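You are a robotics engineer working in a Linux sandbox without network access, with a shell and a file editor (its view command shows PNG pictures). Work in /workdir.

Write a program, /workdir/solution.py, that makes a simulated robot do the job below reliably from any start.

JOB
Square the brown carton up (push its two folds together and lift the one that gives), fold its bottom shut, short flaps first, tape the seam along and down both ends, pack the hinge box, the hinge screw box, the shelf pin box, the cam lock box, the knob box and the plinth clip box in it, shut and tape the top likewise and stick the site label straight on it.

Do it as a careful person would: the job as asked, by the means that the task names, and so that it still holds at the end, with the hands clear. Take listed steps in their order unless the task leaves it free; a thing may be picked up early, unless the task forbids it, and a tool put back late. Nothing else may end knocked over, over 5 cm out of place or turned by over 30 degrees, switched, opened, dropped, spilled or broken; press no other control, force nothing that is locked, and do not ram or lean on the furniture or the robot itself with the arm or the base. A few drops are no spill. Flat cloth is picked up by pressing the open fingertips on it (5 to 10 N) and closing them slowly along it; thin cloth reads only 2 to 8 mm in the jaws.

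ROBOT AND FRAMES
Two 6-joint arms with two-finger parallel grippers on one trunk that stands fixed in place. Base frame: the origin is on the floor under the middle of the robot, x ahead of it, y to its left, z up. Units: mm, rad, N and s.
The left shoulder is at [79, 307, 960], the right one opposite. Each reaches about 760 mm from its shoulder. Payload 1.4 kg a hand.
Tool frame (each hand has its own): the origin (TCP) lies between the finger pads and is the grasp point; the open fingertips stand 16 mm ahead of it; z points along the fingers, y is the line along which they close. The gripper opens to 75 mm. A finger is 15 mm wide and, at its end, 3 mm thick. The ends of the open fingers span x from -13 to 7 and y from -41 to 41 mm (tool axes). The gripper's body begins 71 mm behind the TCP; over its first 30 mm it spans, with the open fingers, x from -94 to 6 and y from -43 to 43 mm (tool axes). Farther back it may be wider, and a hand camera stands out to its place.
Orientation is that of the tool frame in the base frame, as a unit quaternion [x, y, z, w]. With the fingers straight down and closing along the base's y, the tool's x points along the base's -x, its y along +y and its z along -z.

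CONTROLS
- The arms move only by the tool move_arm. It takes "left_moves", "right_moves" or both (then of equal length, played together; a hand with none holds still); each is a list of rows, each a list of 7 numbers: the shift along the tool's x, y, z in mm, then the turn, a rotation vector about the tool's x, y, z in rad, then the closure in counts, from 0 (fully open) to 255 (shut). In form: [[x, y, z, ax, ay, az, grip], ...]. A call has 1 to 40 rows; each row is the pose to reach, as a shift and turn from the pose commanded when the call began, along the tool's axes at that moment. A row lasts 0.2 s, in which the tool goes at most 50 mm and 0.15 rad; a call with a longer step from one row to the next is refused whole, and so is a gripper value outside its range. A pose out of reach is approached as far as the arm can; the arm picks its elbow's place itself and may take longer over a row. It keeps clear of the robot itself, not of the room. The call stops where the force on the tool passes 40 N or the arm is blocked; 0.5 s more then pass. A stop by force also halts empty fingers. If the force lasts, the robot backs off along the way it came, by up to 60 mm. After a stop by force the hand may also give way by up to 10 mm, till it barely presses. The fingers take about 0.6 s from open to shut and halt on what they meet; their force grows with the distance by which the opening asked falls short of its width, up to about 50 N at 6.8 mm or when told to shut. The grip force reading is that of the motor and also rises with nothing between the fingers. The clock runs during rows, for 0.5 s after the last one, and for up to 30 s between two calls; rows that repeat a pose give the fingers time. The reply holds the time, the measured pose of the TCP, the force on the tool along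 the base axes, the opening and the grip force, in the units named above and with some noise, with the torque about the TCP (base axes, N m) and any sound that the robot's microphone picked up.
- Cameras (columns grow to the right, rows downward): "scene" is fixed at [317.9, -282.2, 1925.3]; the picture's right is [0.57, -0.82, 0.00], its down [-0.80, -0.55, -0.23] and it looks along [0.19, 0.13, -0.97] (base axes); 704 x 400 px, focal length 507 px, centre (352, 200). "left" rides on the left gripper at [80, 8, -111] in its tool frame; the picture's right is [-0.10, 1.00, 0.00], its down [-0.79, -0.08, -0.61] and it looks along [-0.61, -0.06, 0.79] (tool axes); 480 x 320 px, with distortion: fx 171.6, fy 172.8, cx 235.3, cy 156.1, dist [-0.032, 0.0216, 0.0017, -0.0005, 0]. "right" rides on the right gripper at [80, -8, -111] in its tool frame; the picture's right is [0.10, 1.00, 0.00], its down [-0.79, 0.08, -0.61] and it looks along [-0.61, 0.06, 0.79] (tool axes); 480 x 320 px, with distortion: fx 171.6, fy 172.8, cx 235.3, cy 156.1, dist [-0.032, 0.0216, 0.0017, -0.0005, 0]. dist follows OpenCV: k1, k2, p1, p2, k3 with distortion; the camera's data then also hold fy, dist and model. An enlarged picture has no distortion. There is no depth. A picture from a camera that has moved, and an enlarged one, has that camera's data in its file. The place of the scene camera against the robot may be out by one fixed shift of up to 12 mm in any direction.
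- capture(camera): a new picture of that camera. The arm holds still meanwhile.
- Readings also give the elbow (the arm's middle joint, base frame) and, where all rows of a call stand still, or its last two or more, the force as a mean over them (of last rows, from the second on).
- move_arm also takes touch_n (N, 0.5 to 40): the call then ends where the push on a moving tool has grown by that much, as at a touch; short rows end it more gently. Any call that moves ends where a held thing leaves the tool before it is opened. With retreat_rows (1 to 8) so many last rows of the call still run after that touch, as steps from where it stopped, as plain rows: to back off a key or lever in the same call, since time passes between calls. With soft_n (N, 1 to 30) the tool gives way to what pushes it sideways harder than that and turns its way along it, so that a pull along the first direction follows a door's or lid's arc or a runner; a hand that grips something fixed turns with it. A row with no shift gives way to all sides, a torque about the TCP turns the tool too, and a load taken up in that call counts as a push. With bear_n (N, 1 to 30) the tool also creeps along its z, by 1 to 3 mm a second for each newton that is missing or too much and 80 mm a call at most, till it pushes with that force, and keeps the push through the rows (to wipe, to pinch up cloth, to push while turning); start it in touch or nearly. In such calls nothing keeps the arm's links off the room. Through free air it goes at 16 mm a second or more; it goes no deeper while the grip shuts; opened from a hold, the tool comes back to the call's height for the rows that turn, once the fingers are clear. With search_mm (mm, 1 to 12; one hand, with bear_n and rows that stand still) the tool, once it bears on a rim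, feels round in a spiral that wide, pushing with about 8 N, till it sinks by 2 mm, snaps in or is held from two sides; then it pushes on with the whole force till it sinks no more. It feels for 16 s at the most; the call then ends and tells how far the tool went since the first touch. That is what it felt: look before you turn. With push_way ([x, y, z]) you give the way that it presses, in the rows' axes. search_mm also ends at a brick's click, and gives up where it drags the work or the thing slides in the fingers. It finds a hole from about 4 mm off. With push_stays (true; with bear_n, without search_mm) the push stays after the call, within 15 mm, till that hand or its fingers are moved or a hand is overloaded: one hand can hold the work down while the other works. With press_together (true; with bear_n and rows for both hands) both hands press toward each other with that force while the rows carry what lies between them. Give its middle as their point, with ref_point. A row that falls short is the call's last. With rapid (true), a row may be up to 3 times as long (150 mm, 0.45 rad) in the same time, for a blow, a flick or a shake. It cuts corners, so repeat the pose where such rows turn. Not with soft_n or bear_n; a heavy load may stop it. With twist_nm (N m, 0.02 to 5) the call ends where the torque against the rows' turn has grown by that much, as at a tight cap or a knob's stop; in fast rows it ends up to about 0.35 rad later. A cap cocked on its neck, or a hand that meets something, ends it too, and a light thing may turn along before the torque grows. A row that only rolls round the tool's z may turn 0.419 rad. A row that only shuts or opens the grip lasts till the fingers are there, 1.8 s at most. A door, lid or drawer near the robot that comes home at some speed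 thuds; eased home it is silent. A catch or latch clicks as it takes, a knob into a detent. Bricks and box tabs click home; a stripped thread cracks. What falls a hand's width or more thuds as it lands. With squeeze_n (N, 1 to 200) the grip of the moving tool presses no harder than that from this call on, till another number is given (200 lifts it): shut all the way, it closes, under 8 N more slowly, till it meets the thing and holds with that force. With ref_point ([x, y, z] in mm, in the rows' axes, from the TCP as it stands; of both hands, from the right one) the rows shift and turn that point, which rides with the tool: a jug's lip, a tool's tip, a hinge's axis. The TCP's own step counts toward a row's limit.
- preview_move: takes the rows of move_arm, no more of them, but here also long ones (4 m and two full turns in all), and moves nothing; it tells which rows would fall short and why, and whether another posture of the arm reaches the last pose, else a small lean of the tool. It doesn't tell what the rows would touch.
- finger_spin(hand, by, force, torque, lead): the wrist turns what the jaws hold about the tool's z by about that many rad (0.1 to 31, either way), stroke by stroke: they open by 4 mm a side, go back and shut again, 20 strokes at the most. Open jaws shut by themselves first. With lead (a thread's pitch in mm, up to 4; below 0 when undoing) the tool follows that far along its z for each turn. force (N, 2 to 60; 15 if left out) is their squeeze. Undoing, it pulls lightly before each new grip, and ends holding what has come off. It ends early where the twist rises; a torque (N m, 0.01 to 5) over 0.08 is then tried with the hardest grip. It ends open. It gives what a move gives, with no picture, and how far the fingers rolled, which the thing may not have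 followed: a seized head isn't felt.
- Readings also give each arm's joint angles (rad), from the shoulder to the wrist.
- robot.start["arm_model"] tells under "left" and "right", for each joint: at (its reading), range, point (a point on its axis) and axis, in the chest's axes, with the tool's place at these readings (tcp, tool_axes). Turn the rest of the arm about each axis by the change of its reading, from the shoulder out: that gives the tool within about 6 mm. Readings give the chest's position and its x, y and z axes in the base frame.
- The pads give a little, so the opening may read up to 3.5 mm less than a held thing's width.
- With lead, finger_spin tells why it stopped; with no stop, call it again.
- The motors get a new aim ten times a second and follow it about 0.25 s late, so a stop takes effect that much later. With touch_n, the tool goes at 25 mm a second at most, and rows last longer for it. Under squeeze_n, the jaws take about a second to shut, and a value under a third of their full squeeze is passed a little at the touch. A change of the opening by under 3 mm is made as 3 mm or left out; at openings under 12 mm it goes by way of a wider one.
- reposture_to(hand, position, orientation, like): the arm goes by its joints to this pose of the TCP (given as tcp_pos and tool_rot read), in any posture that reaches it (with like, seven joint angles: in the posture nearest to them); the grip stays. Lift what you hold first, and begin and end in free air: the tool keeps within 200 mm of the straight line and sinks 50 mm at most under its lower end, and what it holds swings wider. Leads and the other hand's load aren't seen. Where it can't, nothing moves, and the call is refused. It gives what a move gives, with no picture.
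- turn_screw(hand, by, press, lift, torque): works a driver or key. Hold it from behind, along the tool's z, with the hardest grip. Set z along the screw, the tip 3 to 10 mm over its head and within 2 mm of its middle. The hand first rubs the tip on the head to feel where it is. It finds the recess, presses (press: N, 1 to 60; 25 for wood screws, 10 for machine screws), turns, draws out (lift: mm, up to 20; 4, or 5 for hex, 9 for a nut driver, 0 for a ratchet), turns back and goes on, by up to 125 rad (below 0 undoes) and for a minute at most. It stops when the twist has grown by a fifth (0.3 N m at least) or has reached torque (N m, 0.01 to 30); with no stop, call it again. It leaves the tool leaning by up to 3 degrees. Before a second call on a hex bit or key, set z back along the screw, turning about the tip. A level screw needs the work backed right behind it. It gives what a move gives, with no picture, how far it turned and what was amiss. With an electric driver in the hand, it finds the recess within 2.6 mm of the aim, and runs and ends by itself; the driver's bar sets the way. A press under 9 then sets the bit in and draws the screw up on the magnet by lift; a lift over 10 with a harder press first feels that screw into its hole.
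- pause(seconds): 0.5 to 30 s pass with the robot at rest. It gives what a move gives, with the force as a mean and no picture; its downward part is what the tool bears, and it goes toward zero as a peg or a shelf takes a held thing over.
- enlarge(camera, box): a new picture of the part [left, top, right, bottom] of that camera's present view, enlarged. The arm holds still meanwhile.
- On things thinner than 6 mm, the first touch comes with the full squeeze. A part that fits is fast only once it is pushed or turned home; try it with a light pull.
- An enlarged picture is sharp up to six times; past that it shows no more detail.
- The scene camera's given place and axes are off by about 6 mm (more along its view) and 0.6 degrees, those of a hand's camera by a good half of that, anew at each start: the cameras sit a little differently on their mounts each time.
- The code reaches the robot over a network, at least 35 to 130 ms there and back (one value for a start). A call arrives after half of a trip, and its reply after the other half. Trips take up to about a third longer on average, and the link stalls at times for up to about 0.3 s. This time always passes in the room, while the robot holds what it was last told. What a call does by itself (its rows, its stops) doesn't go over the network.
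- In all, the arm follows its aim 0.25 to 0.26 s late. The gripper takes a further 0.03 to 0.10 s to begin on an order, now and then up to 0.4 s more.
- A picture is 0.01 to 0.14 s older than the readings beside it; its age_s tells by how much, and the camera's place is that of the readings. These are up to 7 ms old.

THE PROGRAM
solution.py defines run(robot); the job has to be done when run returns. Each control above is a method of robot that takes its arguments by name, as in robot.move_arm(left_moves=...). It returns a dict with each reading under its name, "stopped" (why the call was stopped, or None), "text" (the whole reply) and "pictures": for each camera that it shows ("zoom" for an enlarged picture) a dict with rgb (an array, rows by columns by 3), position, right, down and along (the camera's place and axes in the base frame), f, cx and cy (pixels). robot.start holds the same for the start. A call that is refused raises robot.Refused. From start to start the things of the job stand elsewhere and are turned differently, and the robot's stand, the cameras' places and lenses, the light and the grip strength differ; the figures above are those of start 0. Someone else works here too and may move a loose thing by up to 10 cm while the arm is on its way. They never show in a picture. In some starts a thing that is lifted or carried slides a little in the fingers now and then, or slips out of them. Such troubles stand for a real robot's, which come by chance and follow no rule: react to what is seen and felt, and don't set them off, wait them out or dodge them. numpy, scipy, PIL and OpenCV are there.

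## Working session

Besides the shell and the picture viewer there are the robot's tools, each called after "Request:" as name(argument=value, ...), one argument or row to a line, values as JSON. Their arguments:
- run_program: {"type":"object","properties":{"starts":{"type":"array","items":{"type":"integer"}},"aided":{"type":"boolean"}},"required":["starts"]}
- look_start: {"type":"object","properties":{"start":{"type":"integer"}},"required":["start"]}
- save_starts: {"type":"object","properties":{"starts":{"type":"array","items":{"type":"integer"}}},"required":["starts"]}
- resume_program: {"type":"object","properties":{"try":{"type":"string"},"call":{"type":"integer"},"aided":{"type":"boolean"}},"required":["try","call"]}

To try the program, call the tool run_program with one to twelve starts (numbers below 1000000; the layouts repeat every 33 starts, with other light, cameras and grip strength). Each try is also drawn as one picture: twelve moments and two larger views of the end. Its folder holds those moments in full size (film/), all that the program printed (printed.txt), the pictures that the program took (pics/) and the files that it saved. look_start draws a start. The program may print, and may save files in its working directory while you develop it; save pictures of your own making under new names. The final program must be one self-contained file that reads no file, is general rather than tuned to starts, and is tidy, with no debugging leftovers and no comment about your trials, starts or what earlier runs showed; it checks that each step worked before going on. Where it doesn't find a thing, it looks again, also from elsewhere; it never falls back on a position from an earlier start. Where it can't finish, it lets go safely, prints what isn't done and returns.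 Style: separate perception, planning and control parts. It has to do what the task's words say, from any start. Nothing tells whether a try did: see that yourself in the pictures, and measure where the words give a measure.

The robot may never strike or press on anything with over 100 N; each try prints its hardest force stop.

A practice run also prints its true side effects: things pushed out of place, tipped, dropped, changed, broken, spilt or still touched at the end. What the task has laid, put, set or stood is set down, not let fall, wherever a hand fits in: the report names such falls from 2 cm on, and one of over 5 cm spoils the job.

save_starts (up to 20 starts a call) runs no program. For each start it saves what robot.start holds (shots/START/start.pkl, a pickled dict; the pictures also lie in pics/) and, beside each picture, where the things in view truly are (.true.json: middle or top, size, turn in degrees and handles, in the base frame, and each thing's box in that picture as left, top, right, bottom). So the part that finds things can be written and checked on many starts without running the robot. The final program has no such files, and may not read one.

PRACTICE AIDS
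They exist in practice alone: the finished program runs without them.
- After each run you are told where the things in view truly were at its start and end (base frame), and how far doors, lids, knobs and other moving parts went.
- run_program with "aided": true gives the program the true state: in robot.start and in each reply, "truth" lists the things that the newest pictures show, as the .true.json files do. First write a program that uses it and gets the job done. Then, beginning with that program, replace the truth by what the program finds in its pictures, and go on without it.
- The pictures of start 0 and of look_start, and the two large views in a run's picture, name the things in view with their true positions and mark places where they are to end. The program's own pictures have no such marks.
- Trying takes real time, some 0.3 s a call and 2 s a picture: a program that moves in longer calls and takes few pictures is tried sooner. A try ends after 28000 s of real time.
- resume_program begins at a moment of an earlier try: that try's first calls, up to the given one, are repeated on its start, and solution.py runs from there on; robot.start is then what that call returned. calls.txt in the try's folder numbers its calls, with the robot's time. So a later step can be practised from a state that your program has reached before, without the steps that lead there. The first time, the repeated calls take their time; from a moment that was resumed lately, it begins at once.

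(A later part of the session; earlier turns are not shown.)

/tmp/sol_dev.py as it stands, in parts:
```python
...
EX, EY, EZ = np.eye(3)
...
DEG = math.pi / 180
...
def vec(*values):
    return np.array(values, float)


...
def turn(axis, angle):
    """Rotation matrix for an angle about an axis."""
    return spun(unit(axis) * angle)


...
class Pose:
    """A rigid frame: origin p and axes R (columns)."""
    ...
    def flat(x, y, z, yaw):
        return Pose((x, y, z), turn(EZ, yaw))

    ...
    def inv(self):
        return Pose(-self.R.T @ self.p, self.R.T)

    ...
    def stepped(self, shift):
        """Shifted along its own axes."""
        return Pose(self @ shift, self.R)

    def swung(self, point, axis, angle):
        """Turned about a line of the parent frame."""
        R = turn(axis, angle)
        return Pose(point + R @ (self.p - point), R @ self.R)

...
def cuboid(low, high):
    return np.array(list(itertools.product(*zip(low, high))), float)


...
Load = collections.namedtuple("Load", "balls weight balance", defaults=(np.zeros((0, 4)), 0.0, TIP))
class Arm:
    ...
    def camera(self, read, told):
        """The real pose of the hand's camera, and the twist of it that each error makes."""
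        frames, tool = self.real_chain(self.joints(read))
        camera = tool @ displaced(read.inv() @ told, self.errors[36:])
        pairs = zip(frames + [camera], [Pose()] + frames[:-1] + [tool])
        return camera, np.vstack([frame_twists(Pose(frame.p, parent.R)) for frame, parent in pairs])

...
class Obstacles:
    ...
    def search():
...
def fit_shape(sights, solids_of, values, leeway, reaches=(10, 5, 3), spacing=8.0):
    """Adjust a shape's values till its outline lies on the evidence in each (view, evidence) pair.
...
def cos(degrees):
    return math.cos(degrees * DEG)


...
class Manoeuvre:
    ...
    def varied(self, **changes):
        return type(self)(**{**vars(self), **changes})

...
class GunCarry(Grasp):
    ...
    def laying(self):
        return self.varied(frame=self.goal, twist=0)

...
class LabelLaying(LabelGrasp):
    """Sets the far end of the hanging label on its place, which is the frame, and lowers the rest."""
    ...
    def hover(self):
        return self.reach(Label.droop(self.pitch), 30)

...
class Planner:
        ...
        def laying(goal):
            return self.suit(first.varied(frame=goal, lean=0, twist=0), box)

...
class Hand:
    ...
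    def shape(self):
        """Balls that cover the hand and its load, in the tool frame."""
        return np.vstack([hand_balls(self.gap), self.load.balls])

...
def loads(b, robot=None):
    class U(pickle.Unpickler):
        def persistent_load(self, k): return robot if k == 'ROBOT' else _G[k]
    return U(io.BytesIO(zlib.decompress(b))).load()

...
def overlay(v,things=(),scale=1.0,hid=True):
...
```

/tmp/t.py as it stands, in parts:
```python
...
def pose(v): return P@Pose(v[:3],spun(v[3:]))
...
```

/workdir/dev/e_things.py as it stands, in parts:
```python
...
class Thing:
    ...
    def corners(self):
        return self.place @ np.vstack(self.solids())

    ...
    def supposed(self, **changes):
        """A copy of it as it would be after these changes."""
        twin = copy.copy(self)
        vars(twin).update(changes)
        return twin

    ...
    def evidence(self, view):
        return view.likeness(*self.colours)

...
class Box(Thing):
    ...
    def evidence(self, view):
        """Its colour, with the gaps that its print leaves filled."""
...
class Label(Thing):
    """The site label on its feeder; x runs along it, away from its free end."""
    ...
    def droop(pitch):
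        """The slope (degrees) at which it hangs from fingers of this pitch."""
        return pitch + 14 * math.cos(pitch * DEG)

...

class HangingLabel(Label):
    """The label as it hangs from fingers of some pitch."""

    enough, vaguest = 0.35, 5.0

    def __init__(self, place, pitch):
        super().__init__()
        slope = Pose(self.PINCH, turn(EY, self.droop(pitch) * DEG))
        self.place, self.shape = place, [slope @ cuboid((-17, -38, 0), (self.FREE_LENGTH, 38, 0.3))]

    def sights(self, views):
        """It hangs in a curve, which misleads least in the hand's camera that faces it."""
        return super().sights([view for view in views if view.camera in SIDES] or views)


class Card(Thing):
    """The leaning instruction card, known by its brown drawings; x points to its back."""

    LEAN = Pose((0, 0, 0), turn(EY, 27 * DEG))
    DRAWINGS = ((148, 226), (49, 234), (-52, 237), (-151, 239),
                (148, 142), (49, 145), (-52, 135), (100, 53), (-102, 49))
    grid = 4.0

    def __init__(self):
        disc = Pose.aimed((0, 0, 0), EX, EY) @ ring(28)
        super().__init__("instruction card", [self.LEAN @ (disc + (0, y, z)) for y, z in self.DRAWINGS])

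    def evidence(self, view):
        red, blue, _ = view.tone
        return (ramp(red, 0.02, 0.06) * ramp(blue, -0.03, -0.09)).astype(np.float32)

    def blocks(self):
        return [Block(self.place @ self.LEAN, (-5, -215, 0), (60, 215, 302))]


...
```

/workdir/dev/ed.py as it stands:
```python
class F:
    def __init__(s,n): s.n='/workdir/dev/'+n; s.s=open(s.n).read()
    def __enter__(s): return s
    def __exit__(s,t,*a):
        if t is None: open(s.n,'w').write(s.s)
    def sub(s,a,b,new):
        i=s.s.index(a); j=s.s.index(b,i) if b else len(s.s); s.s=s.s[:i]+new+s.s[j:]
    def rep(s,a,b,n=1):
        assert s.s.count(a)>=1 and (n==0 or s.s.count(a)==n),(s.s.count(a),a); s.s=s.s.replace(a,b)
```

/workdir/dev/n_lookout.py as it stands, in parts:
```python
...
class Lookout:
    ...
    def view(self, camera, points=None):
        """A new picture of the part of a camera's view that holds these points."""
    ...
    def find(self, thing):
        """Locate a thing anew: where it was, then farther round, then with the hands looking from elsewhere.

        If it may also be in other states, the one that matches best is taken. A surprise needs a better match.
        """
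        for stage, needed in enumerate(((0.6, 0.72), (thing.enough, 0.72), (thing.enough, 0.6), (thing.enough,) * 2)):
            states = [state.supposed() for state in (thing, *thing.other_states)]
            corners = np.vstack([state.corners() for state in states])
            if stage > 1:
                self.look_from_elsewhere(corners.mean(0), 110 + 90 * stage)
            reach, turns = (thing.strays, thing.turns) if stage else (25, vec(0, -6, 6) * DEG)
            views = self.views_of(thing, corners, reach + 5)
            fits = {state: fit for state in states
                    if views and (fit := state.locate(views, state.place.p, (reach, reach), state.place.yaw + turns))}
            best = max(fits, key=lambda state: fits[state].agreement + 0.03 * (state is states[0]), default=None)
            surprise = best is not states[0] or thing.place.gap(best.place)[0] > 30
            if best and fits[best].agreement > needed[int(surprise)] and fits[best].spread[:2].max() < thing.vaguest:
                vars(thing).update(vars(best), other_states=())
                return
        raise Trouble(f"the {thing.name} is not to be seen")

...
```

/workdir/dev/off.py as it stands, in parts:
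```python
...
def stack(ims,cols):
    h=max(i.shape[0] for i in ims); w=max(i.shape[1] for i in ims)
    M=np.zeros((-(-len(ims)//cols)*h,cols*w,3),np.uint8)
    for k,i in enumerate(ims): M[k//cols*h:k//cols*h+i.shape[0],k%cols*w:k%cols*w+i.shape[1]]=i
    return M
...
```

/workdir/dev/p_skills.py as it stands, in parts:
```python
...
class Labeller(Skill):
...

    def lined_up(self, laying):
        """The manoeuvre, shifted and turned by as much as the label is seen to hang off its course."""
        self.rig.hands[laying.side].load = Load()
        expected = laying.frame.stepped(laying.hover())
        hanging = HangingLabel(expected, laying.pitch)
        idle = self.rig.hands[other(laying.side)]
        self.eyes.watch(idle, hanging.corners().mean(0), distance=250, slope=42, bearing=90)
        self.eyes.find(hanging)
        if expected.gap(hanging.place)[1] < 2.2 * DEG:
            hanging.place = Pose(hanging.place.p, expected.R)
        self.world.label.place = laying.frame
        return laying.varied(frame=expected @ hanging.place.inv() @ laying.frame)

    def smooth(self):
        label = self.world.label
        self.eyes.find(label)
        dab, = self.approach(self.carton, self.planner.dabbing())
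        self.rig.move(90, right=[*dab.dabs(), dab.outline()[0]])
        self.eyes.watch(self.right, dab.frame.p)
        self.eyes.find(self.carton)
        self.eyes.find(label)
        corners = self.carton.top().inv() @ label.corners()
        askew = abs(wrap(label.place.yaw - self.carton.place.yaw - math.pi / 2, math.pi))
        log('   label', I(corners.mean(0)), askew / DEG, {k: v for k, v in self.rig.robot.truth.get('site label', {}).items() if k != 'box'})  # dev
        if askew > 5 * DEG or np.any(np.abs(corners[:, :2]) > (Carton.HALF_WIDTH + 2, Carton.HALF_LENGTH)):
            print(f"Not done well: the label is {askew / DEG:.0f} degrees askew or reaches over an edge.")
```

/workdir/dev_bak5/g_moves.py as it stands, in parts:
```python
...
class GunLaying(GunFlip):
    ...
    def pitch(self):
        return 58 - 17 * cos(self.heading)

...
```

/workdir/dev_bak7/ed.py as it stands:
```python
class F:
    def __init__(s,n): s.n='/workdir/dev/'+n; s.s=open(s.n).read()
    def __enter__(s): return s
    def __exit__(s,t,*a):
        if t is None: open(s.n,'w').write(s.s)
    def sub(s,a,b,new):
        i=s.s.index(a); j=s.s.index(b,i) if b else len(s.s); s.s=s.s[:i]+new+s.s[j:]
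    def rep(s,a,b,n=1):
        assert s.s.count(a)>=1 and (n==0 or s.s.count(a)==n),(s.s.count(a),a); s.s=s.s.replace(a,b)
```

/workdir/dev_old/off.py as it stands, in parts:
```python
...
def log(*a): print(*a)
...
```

View /tmp/m.jpg

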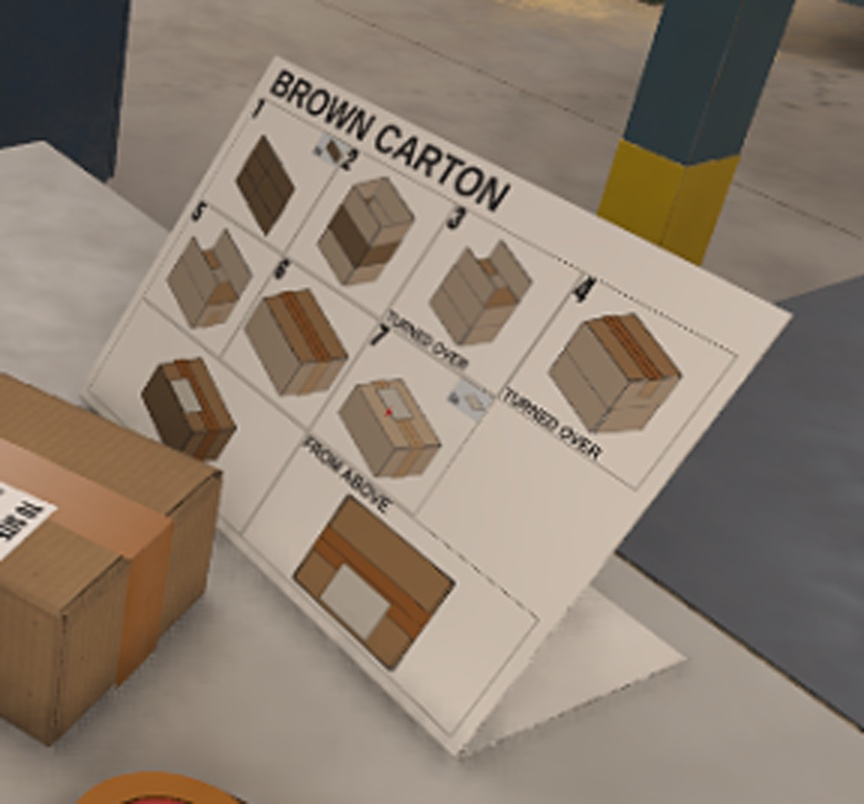

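```bash
cd /workdir; for f in runs/09[1-8]*/log.txt runs/10[12]*/log.txt runs/08*/log.txt; do awk -v f=$f '/plan LabelLaying/{p=1;next} p&&/saw site label/&&!l{s=s" "$1" "$6" "$7$8" "$NF} /laid \|/{l=1} /^   label/{s=s" => "$2" "$3" "$(NF-8)$(NF-7)$(NF-6)$(NF-5)} END{if(s)print substr(f,6,11),s}' $f; done | cut -c1-190; grep "checkpoint 19" runs/098*/log.txt runs/102*/log.txt
```

```text
091_start34  [666] s [0.29,0.88] 3,1/-0.0 => -43,-2,2 0.41 114.0,0.0],'yaw':-160.0,
091_start35  [588] s [0.37,0.89] 3,-4/0.3 => -39,0,2 0.34 114.0,0.0],'yaw':-156.0,
091_start40  [602] s [0.33,0.88] 1,-2/0.4 => -39,0,2 0.16 114.0,0.0],'yaw':-161.0,
091_start43  [568] sr [0.34,1.0] 6,-3/-0.5 => -41,3,2 0.42 114.0,0.0],'yaw':-156.0,
091_start45  [636] sl [0.25,0.74, -7,1/3.4 => -37,2,2 2.36 114.0,0.0],'yaw':21.0,
091_start46  [613] s [0.34,0.89] 4,1/-0.3 => -41,-4,2 0.31 114.0,0.0],'yaw':-156.0,
091_start49  [593] s [0.36,0.87] 6,2/0.2 => -42,-4,2 0.45 114.0,0.0],'yaw':-157.0,
091_start54  [594] s [0.4,0.88] 4,-3/0.9 => -38,1,2 0.29 114.0,0.0],'yaw':-157.0,
098_start39  [588] s [0.33,1.0] 4,1/0.4 => -42,-4,2 0.47 114.0,0.0],'yaw':-156.0,
098_start44  [610] sr [0.11,1.0, 0,-3/-0.1 => -40,-1,2 0.33 114.0,0.0],'yaw':-159.0,
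098_start47  [582] s [0.37,0.88] 1,-3/0.1 => -39,3,2 0.26 114.0,0.0],'yaw':-159.0,
098_start48  [602] sr [0.34,1.0] 8,1/-0.8 => -43,-1,2 0.11 114.0,0.0],'yaw':-160.0,
098_start50  [576] s [0.4,0.91] 2,2/-0.6 => -41,-8,2 0.42 114.0,0.0],'yaw':-158.0,
098_start51  [634] s [0.32,0.88] 3,5/-0.1 => -42,-7,2 0.68 114.0,0.0],'yaw':-156.0,
098_start52  [588] s [0.39,0.97] 0,-2/-0.9 => -40,1,2 0.04 114.0,0.0],'yaw':-157.0,
098_start53  [593] s [0.32,0.86] 0,1/0.2 => -39,-4,2 0.17 114.0,0.0],'yaw':-156.0,
102_start28  [608] s [0.35,0.88] 6,1/-0.2 => -43,-1,2 0.68 114.0,0.0],'yaw':-157.0,
102_start31  [615] s [0.38,0.84] 3,-7/-0.3 => -43,0,2 0.47 114.0,0.0],'yaw':-157.0,
102_start6/  [625] s [0.31,1.0] 6,1/0.3 => -45,-1,2 0.19 114.0,0.0],'yaw':-158.0,
081_start1/  [632] s [0.38,0.9] 3,-1/0.1 => -44,-2,2 0.09 114.0,0.0],'yaw':-157.0,
081_start10  [592] sr [0.34,1.0] 5,-5/-1.6 => -43,0,2 0.34 114.0,0.0],'yaw':-156.0,
081_start14  [650] s [0.25,0.81] 4,0/0.3 => -43,1,2 0.10 114.0,0.0],'yaw':-157.0,
081_start6/  [630] sr [0.22,0.97, 8,-6/-1.3 => -44,4,2 0.37 114.0,0.0],'yaw':-157.0,
081_start7/  [604] sr [0.32,1.0] 3,-3/0.1 => -41,2,2 0.28 114.0,0.0],'yaw':-156.0,
085_start12  [605] sl [0.27,0.53, -1,-11/2.1 [607] sl [0.26,0.53] 1,-11/2.0 => -39,18,2 0.82 114.0,0.0],'yaw':24.0,
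085_start13  [638] s [0.33,0.88] 3,2/-0.5 => -43,-4,2 0.18 114.0,0.0],'yaw':-155.0,
085_start15  [646] sr [0.23,0.69, -2,-11/-2.0 => -33,6,2 0.21 114.0,0.0],'yaw':-156.0,
085_start16  [600] s [0.4,0.9] 7,-4/-0.1 => -44,0,2 0.61 114.0,0.0],'yaw':-158.0,
085_start19  [620] s [0.42,0.9] 3,-1/-0.6 => -45,0,2 0.65 114.0,0.0],'yaw':-157.0,
085_start35  [607] s [0.39,0.89] 4,-2/0.1 => -43,-2,2 0.31 114.0,0.0],'yaw':-157.0,
086_start17  [616] s [0.36,0.89] 1,1/-0.1 => -41,-7,2 1.40 114.0,0.0],'yaw':-154.0,
086_start18  [641] sr [0.24,0.52, -6,-22/1.8 [643] sr [0.33,0.41, -7,-29/-1.1 [646] sr [0.32,0.68] 3,-4/-2.1 => -41,4,2 0.27 114.0,0.0],'yaw':-157.0,
086_start33  [600] s [0.41,0.89] 4,-2/0.4 => -41,-1,2 0.27 114.0,0.0],'yaw':-156.0,
086_start36  [658] sl [0.24,0.71, -7,8/3.6 => -46,-3,2 0.95 114.0,0.0],'yaw':23.0,
086_start37  [592] s [0.27,0.81] 2,-1/-0.2 => -41,-1,2 0.09 114.0,0.0],'yaw':-157.0,
086_start38  [639] sr [0.34,1.0] 4,-3/-2.3 => -43,0,2 2.58 114.0,0.0],'yaw':-154.0,
086_start41  [625] s [0.32,1.0] 8,3/0.2 => -46,-2,2 0.20 114.0,0.0],'yaw':-159.0,
086_start42  [633] sr [0.33,1.0] 6,-1/-0.7 => -46,1,2 0.05 114.0,0.0],'yaw':-156.0,
runs/098_start39/log.txt:== checkpoint 19 call 577 t876 -> stick
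runs/098_start44/log.txt:== checkpoint 19 call 585 t956 -> stick
runs/098_start47/log.txt:== checkpoint 19 call 571 t876 -> stick
runs/098_start48/log.txt:== checkpoint 19 call 588 t909 -> stick
runs/098_start50/log.txt:== checkpoint 19 call 565 t891 -> stick
runs/098_start51/log.txt:== checkpoint 19 call 623 t983 -> stick
runs/098_start52/log.txt:== checkpoint 19 call 578 t916 -> stick
runs/098_start53/log.txt:== checkpoint 19 call 582 t882 -> stick
runs/102_start28/log.txt:== checkpoint 19 call 597 t950 -> stick
runs/102_start31/log.txt:== checkpoint 19 call 604 t913 -> stick
runs/102_start6/log.txt:== checkpoint 19 call 614 t928 -> stick
```

```bash
cd /workdir/dev; cat > q7.py <<'E'
exec(open('/workdir/dev/off.py').read())
def seen(*a): pass
S=[]
for r in sorted(glob.glob('/workdir/runs/08[1-6]*')+glob.glob('/workdir/runs/09[18]*')+glob.glob('/workdir/runs/102*')):
    if not os.path.exists(r+'/log.txt'): continue
    L=open(r+'/log.txt').read(); m=re.search(r'plan LabelLaying.*?\[(\d+)\]  saw site label',L,re.S)
    if not m: continue
    f=f'{r}/saw_{int(m[1]):04d}.pkl'
    try: t,vs=loads(open(f,'rb').read())
    except Exception as e: continue
    S.append((r[14:],t,vs))
E
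cat > q6.py <<'E'
exec(open('/workdir/dev/q7.py').read())
print(len(S),[(n,''.join(v.camera[0] for v in vs)) for n,t,vs in S])
ims=[]
for n,t,vs in S:
    if n in ('085_start12','085_start15','086_start18','098_start48','102_start28','102_start6','091_start45'):
        for v in vs:
            im=overlay(v,[t],240/v.size[1]); cv2.putText(im,n,(3,12),0,.4,(0,255,255)); ims.append(im)
cv2.imwrite('/tmp/m.jpg',stack(ims,3))
E
OMP_NUM_THREADS=1 python3 q6.py
```

```text
38 [('081_start1', 's'), ('081_start10', 'sr'), ('081_start14', 's'), ('081_start6', 'sr'), ('081_start7', 'sr'), ('085_start12', 'sl'), ('085_start13', 's'), ('085_start15', 'sr'), ('085_start16', 's'), ('085_start19', 's'), ('085_start35', 's'), ('086_start17', 's'), ('086_start18', 'sr'), ('086_start33', 's'), ('086_start36', 'sl'), ('086_start37', 's'), ('086_start38', 'sr'), ('086_start41', 's'), ('086_start42', 'sr'), ('091_start34', 's'), ('091_start35', 's'), ('091_start40', 's'), ('091_start43', 'sr'), ('091_start45', 'sl'), ('091_start46', 's'), ('091_start49', 's'), ('091_start54', 's'), ('098_start39', 's'), ('098_start44', 'sr'), ('098_start47', 's'), ('098_start48', 'sr'), ('098_start50', 's'), ('098_start51', 's'), ('098_start52', 's'), ('098_start53', 's'), ('102_start28', 's'), ('102_start31', 's'), ('102_start6', 's')]
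```

View /tmp/m.jpg

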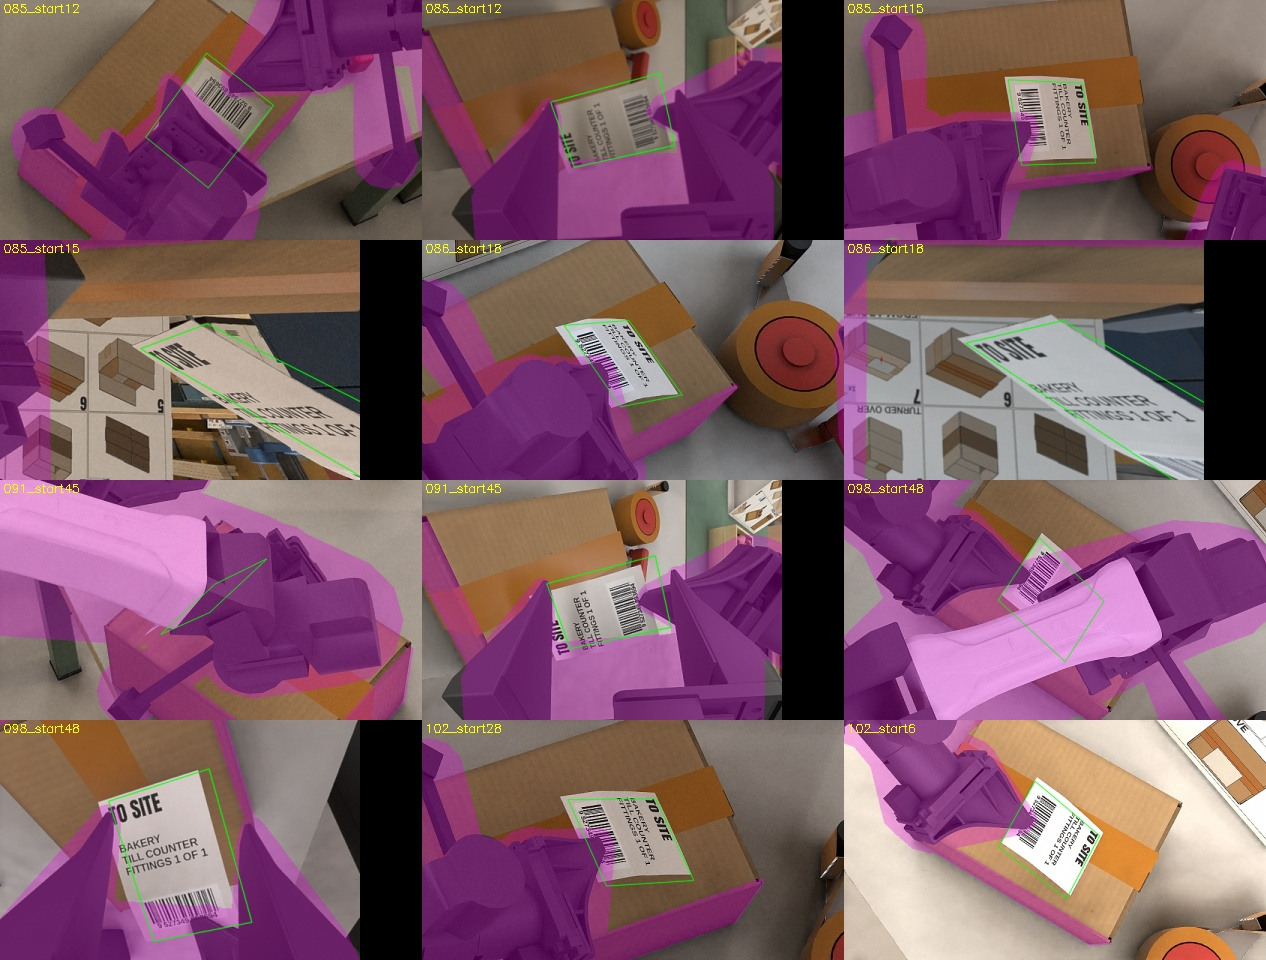

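```bash
cd /workdir/dev; cat > q6.py <<'E'
exec(open('/workdir/dev/q7.py').read())
def strips(pitch,bend,cuts=(-18,10,42,96),shares=(0,.65,1)):
    frame=Pose(Label.PINCH,turn(EY,pitch)).stepped(EX*cuts[0]); out=[]
    for l,s in zip(np.diff(cuts),shares):
        frame=Pose(frame.p,turn(EY,pitch+bend*s)); out.append(frame@cuboid((0,-38,0),(l,38,.3))); frame=frame.stepped(EX*l)
    return out
R=[];ims=[]
for n,t,vs in S:
    sh=t.shape[0]; d=sh[sh[:,0].argmax()]-sh[sh[:,0].argmin()]; dr=math.atan2(-d[2],d[0])/DEG; pitch=min((25,35,45),key=lambda p:abs(Label.droop(p)-dr))
    mid=t.corners().mean(0)
    vs=[v for v in vs if (v.pose.p-mid)[2]>0.45*np.linalg.norm(v.pose.p-mid)]
    si=[(v,t.evidence(v)) for v in vs]; p=t.place
    so=lambda v:[Pose.flat(v[0],v[1],v[3],v[2])@s for s in strips(v[4],v[5])]
    f=fit_shape(si,so,(*p.p[:2],p.yaw,p.p[2],pitch*DEG,17*DEG),(30,30,.5,2,2*DEG,8*DEG),(14,8,5,3),4)
    dv=p.inv()@vec(f.values[0],f.values[1],f.values[3]); r=[f.agreement,*dv,(f.values[2]-p.yaw)/DEG,f.values[4]/DEG-pitch,f.values[5]/DEG,f.spread[:2].max(),f.spread[2]/DEG]; R.append(r)
    if f.agreement<.9 or pitch!=25: print(n,pitch,''.join(v.camera[0] for v in vs),np.round(r,2).tolist())
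np.set_printoptions(precision=2);R=np.array(R);print(np.median(R,0),R.std(0))
E
OMP_NUM_THREADS=1 python3 q6.py; grep -h "laid |" ../runs/098*/log.txt ../runs/102*/log.txt
```

```text
085_start12 45 sl [0.68, 3.07, 5.33, -0.15, 5.96, 1.09, 28.05, 1.7, 1.42]
086_start36 35 sl [0.71, 8.43, 3.64, -1.26, 3.09, -0.08, 15.73, 1.24, 0.92]
091_start45 45 sl [0.83, 21.52, 5.81, -0.57, 7.2, 0.77, 25.04, 3.96, 3.0]
102_start31 25 s [0.89, 6.45, 1.09, -0.31, 0.73, 0.3, 21.56, 2.04, 1.04]
[ 1.    1.66  2.7   0.07  0.01 -0.21 16.53  0.89  0.7 ] [0.07 4.11 2.12 0.55 1.63 0.35 2.56 0.57 0.39]
[589] laid | l tip 407,-290,866 lag 0,0,4 push 0,-1,-1 g0.2
[611] laid | l tip 429,-300,868 lag 0,-1,4 push 1,-1,-1 g0.3
[583] laid | l tip 422,-322,868 lag -1,-1,5 push 2,-2,-1 g0.3
[603] laid | l tip 396,-274,867 lag 1,0,4 push 2,-3,-1 g0.3
[577] laid | l tip 394,-316,867 lag 2,-2,5 push 0,1,0 g0.4
[635] laid | l tip 409,-330,870 lag 1,-2,7 push 1,-1,-1 g0.4
[589] laid | l tip 437,-291,870 lag 0,-2,7 push 0,-1,-1 g0.3
[594] laid | l tip 439,-309,872 lag 0,0,7 push 3,-4,-2 g0.3
[609] laid | l tip 424,-326,868 lag 2,-1,4 push 0,0,0 g0.4
[616] laid | l tip 441,-301,867 lag 1,-1,5 push 0,0,0 g0.4
[626] laid | l tip 410,-311,866 lag 0,-1,5 push 1,-2,-1 g0.4
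```

```bash
cd /workdir/dev; python3 - <<'E'
s=open('q6.py').read()
s=s.replace("Pose.flat(v[0],v[1],v[3],v[2])@s for","Pose.flat(v[0],v[1],v[3],v[2])@Pose().swung(Label.PINCH,EX,v[6])@s for").replace("17*DEG),(30,30,.5,2,2*DEG,8*DEG)","18*cos(pitch)*DEG,0),(30,30,.5,2,2*DEG,3*DEG,3*DEG)").replace("f.values[5]/DEG,","f.values[5]/DEG,f.values[6]/DEG,")
s=s.replace("    if f.agreement<.9","    if pitch!=25: ims+=[overlay(v,[t.supposed(place=Pose(),shape=so(f.values))],300/v.size[1],False) for v in vs]\n    if f.agreement<.9")+"cv2.imwrite('/tmp/m.jpg',stack(ims,2))\n"
open('q6.py','w').write(s)
E
OMP_NUM_THREADS=1 python3 q6.py
```

```text
085_start12 45 sl [0.8, 6.04, 2.45, -0.27, 1.27, 0.05, 12.65, 0.21, 1.3, 1.92]
086_start36 35 sl [0.72, 8.98, 2.66, -0.79, 1.44, 0.15, 14.92, 1.6, 1.67, 2.28]
091_start45 45 sl [0.82, 25.83, 2.91, -0.15, 2.23, 0.0, 12.69, 0.14, 3.99, 4.16]
102_start31 25 s [0.88, 5.84, 0.83, -0.07, 0.33, 0.64, 18.23, -1.03, 1.94, 1.0]
[ 1.    1.6   2.63  0.06 -0.02 -0.14 16.37  0.03  0.87  0.77] [0.06 4.72 2.03 0.51 0.74 0.36 1.08 0.45 0.57 0.62]
```

View /tmp/m.jpg

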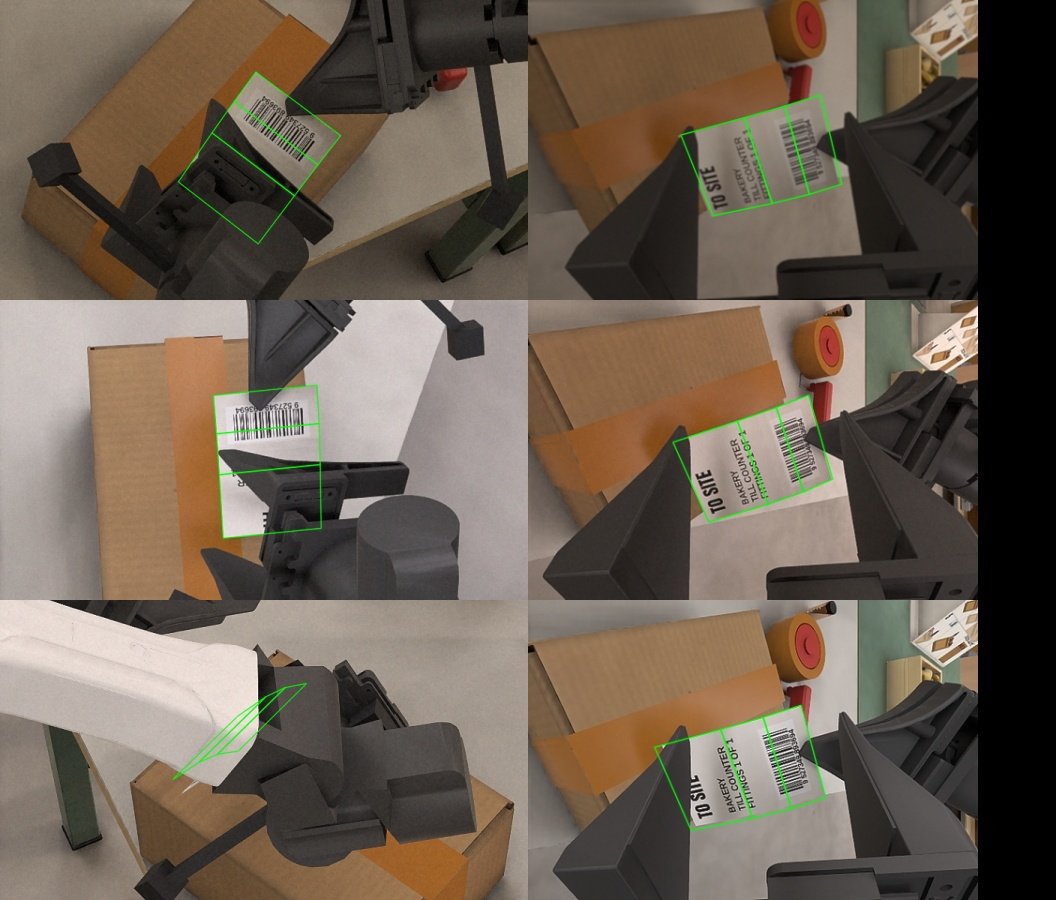

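```bash
cd /workdir/dev; python3 - <<'E'
exec(open('/workdir/dev/ed.py').read())
with F('e_things.py') as f:
    f.sub("class HangingLabel(Label):","class Card(",'''class HangingLabel(Label):
    """The label as it hangs in a curve from fingers of some pitch."""

    enough, vaguest, height_doubt = 0.7, 5.0, 2.0

    def __init__(self, place, pitch):
        super().__init__()
        self.place, self.shape = place, []
        start = Pose(self.PINCH, turn(EY, pitch * DEG)) @ (-18, 0, 0)
        for length, bend in ((28, 0), (32, 12), (54, 18)):
            strip = Pose(start, turn(EY, (pitch + bend * math.cos(pitch * DEG)) * DEG))
            self.shape.append(strip @ cuboid((0, -38, 0), (length, 38, 0.3)))
            start = strip @ (length, 0, 0)

    def sights(self, views):
        """Only from above does it stand out against what is behind it."""
        above = self.corners()[:, 2].max() + 60
        return super().sights([view for view in views if view.pose.p[2] > above] or views)


''')
with F('n_lookout.py') as f:
    f.rep("enumerate(((0.6, 0.72), (thing.enough, 0.72), (thing.enough, 0.6), (thing.enough,) * 2)):","enumerate(np.maximum(((0.6, 0.72), (0, 0.72), (0, 0.6), (0, 0)), thing.enough)):")
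with F('p_skills.py') as f:
    f.sub("    def lined_up(self, laying):","    def smooth(self):",'''    def lined_up(self, laying):
        """See that the label hangs in the fingers; returns the manoeuvre suited to any slip that is clearly seen."""
        self.rig.hands[laying.side].load = Load()
        expected = laying.frame.stepped(laying.hover())
        hanging = HangingLabel(expected, laying.pitch)
        try:
            self.eyes.find(hanging)
        except Trouble:
            self.eyes.find(hanging.supposed(enough=0.35))
        slid = expected.inv() @ hanging.place
        slip = vec(*slid.p, slid.yaw)
        slid = Pose.flat(*slip * (np.abs(slip) > (25, 8, 1, 3 * DEG)))
        self.world.label.place = laying.frame
        return laying.varied(frame=expected @ (expected @ slid).inv() @ laying.frame)

''')
E
cd ..; grep -n "reposture" runs/107_start61/calls.txt;  grep -n "reposture" runs/107_start80/calls.txt
```

```text
2:2 4.5 s reposture_to
4:4 9.0 s reposture_to
140:140 271.7 s reposture_to
142:142 279.3 s reposture_to
382:382 654.6 s reposture_to
384:384 658.0 s reposture_to
2:2 4.4 s reposture_to
4:4 8.1 s reposture_to
396:396 644.2 s reposture_to
409:409 665.1 s reposture_to
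```

```bash
cd /workdir; ls runs | tail -12; ls runs/107_start61; sed -n 130,146p runs/107_start61/calls.txt | cut -c1-300; echo; sed -n 376,388p runs/107_start61/calls.txt | cut -c1-300; cat runs/107_start61/printed.txt
```

```text
103_start25
104_start25
105_start25
106_start25
107_start32
107_start55
107_start56
107_start57
107_start58
107_start61
107_start64
107_start80
calls.txt
film
film.png
pics
printed.txt
solution.py
130 252.2 s move_arm
131 253.9 s move_arm
132 258.8 s move_arm
133 261.6 s move_arm
134 264.1 s move_arm
135 266.2 s move_arm
136 266.3 s enlarge
137 266.5 s enlarge
138 266.6 s enlarge
139 270.8 s move_arm
140 271.7 s reposture_to
141 278.4 s move_arm
142 279.3 s reposture_to
143 279.4 s enlarge
144 279.6 s enlarge
145 279.7 s enlarge
146 282.5 s move_arm

376 649.4 s move_arm
377 649.5 s enlarge
378 649.7 s enlarge
379 649.8 s enlarge
380 650.4 s enlarge
381 653.8 s move_arm
382 654.6 s reposture_to
383 657.1 s move_arm
384 658.0 s reposture_to
385 658.1 s enlarge
386 658.2 s enlarge
387 658.4 s enlarge
388 660.6 s move_arm
Trying again, since stopped in row 5 (right hand): the force on the tool passed its limit at 40 N (the readings are from after the stop); the commanded pose is now the measured one.
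Not done well: the label is 4 degrees askew or reaches over an edge.
The carton is packed, taped and labelled.
```

```bash
cd /workdir/dev; wc -l [a-z]_*.py; cat z_job.py
```

```text
   140 a_geometry.py
   143 b_arm.py
   163 c_space.py
   222 d_vision.py
   475 e_things.py
    95 f_calibration.py
   650 g_moves.py
   348 h_planner.py
   206 m_rig.py
   210 n_lookout.py
   629 p_skills.py
    90 z_job.py
  3371 total


# ======================================================================================
# The job
# ======================================================================================

class Job:
    """Does the steps in their order, each until it has worked."""

    def __init__(self, robot):
        self.rig, self.world = Rig(robot), World()
        self.eyes = Lookout(self.rig, self.world)
        self.planner = Planner({side: hand.arm for side, hand in self.rig.hands.items()}, self.world)
        self.equip()  # dev
    def equip(self):  # dev
        self.squarer, self.turner, self.taper = Squarer(self), Turner(self), Taper(self)
        self.folder, self.packer, self.labeller = Folder(self), Packer(self), Labeller(self)

    def persist(self, step, look_again=None, attempts=4):
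        """Do a step; after a trouble let go, look again and have another go."""
        hands = [hand for hand in self.rig.hands.values() if not hand.busy]
        for left in reversed(range(attempts)):
            try:
                return step()
            except Trouble as trouble:
                log('TROUBLE', self.rig.robot.n, trouble); peek()  # dev
                Skill(self).recover(hands)
                if not left or any(hand.thing and not hand.holds(hand.thing) for hand in self.rig.hands.values()):
                    raise
                print(f"Trying again, since {trouble}.")
                if isinstance(trouble, Barred):
                    self.eyes.clear_away([hand for hand in hands if not hand.busy])
                if look_again:
                    look_again()

    def seal(self):
        if not self.world.carton.sealed:
            self.turner.straighten()
            self.folder.shut()
            self.taper.tape()

    def withdraw(self):
        self.eyes.clear_away(self.rig.hands.values())

    def steps(self):
        """For each step: what it is for, the step, how to look again after a trouble, and how often to try."""
        turner, folder, taper = self.turner, self.folder, self.taper
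        carton, gun, label = (functools.partial(self.eyes.find, thing)
                              for thing in (self.world.carton, self.world.gun, self.world.label))

        def closing(end):
            steps = turner.straighten, folder.bend_short_flaps, folder.tuck_left_flap, folder.crease_far_flap
            return [*((f"fold the {end}", step, folder.look_again, 3) for step in steps),
                    (f"tape the {end}", self.seal, folder.look_again, 4)]

        return [("find the things", self.eyes.survey, None, 2),
                ("square the carton up", self.squarer.square, self.squarer.look_again, 7),
                ("stand the carton up", turner.stand_up, carton, 4),
                ("lay the tape gun ready", taper.park_gun, gun, 4),
                *closing("bottom"),
                ("lay the tape gun ready", taper.retrieve_gun, gun, 4),
                *(("turn the carton over", step, carton, 4)
                  for step in (turner.lay_down, turner.stand_up, turner.straighten)),
                ("pack the boxes", self.packer.pack, None, 1),
                *closing("top"),
                ("stick the label on", self.labeller.stick, label, 3),
                ("smooth the label down", self.labeller.smooth, carton, 3),
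                ("put the tape gun back", taper.return_gun, gun, 4),
                ("take the hands away", self.withdraw, None, 2)]

    def run(self):
        steps = self.steps()
        for done, (_, *step) in enumerate(steps):
            if not dev_step(self, done, step[0]): continue  # dev
            try:
                self.persist(*step)
            except Exception as trouble:
                log('GAVE UP', self.rig.robot.n, trouble if isinstance(trouble, Trouble) else traceback.format_exc())  # dev
                with contextlib.suppress(Trouble):
                    Skill(self).recover(self.rig.hands.values())
                    self.withdraw()
                undone = dict.fromkeys(purpose for purpose, *_ in steps[done:])
                print(f"Stopped, since {trouble}. Not done: {', '.join(undone)}.")
                return
        print("The carton is packed, taped and labelled.")


def run(robot):
    return begin(robot).run()  # dev
    Job(robot).run()
```

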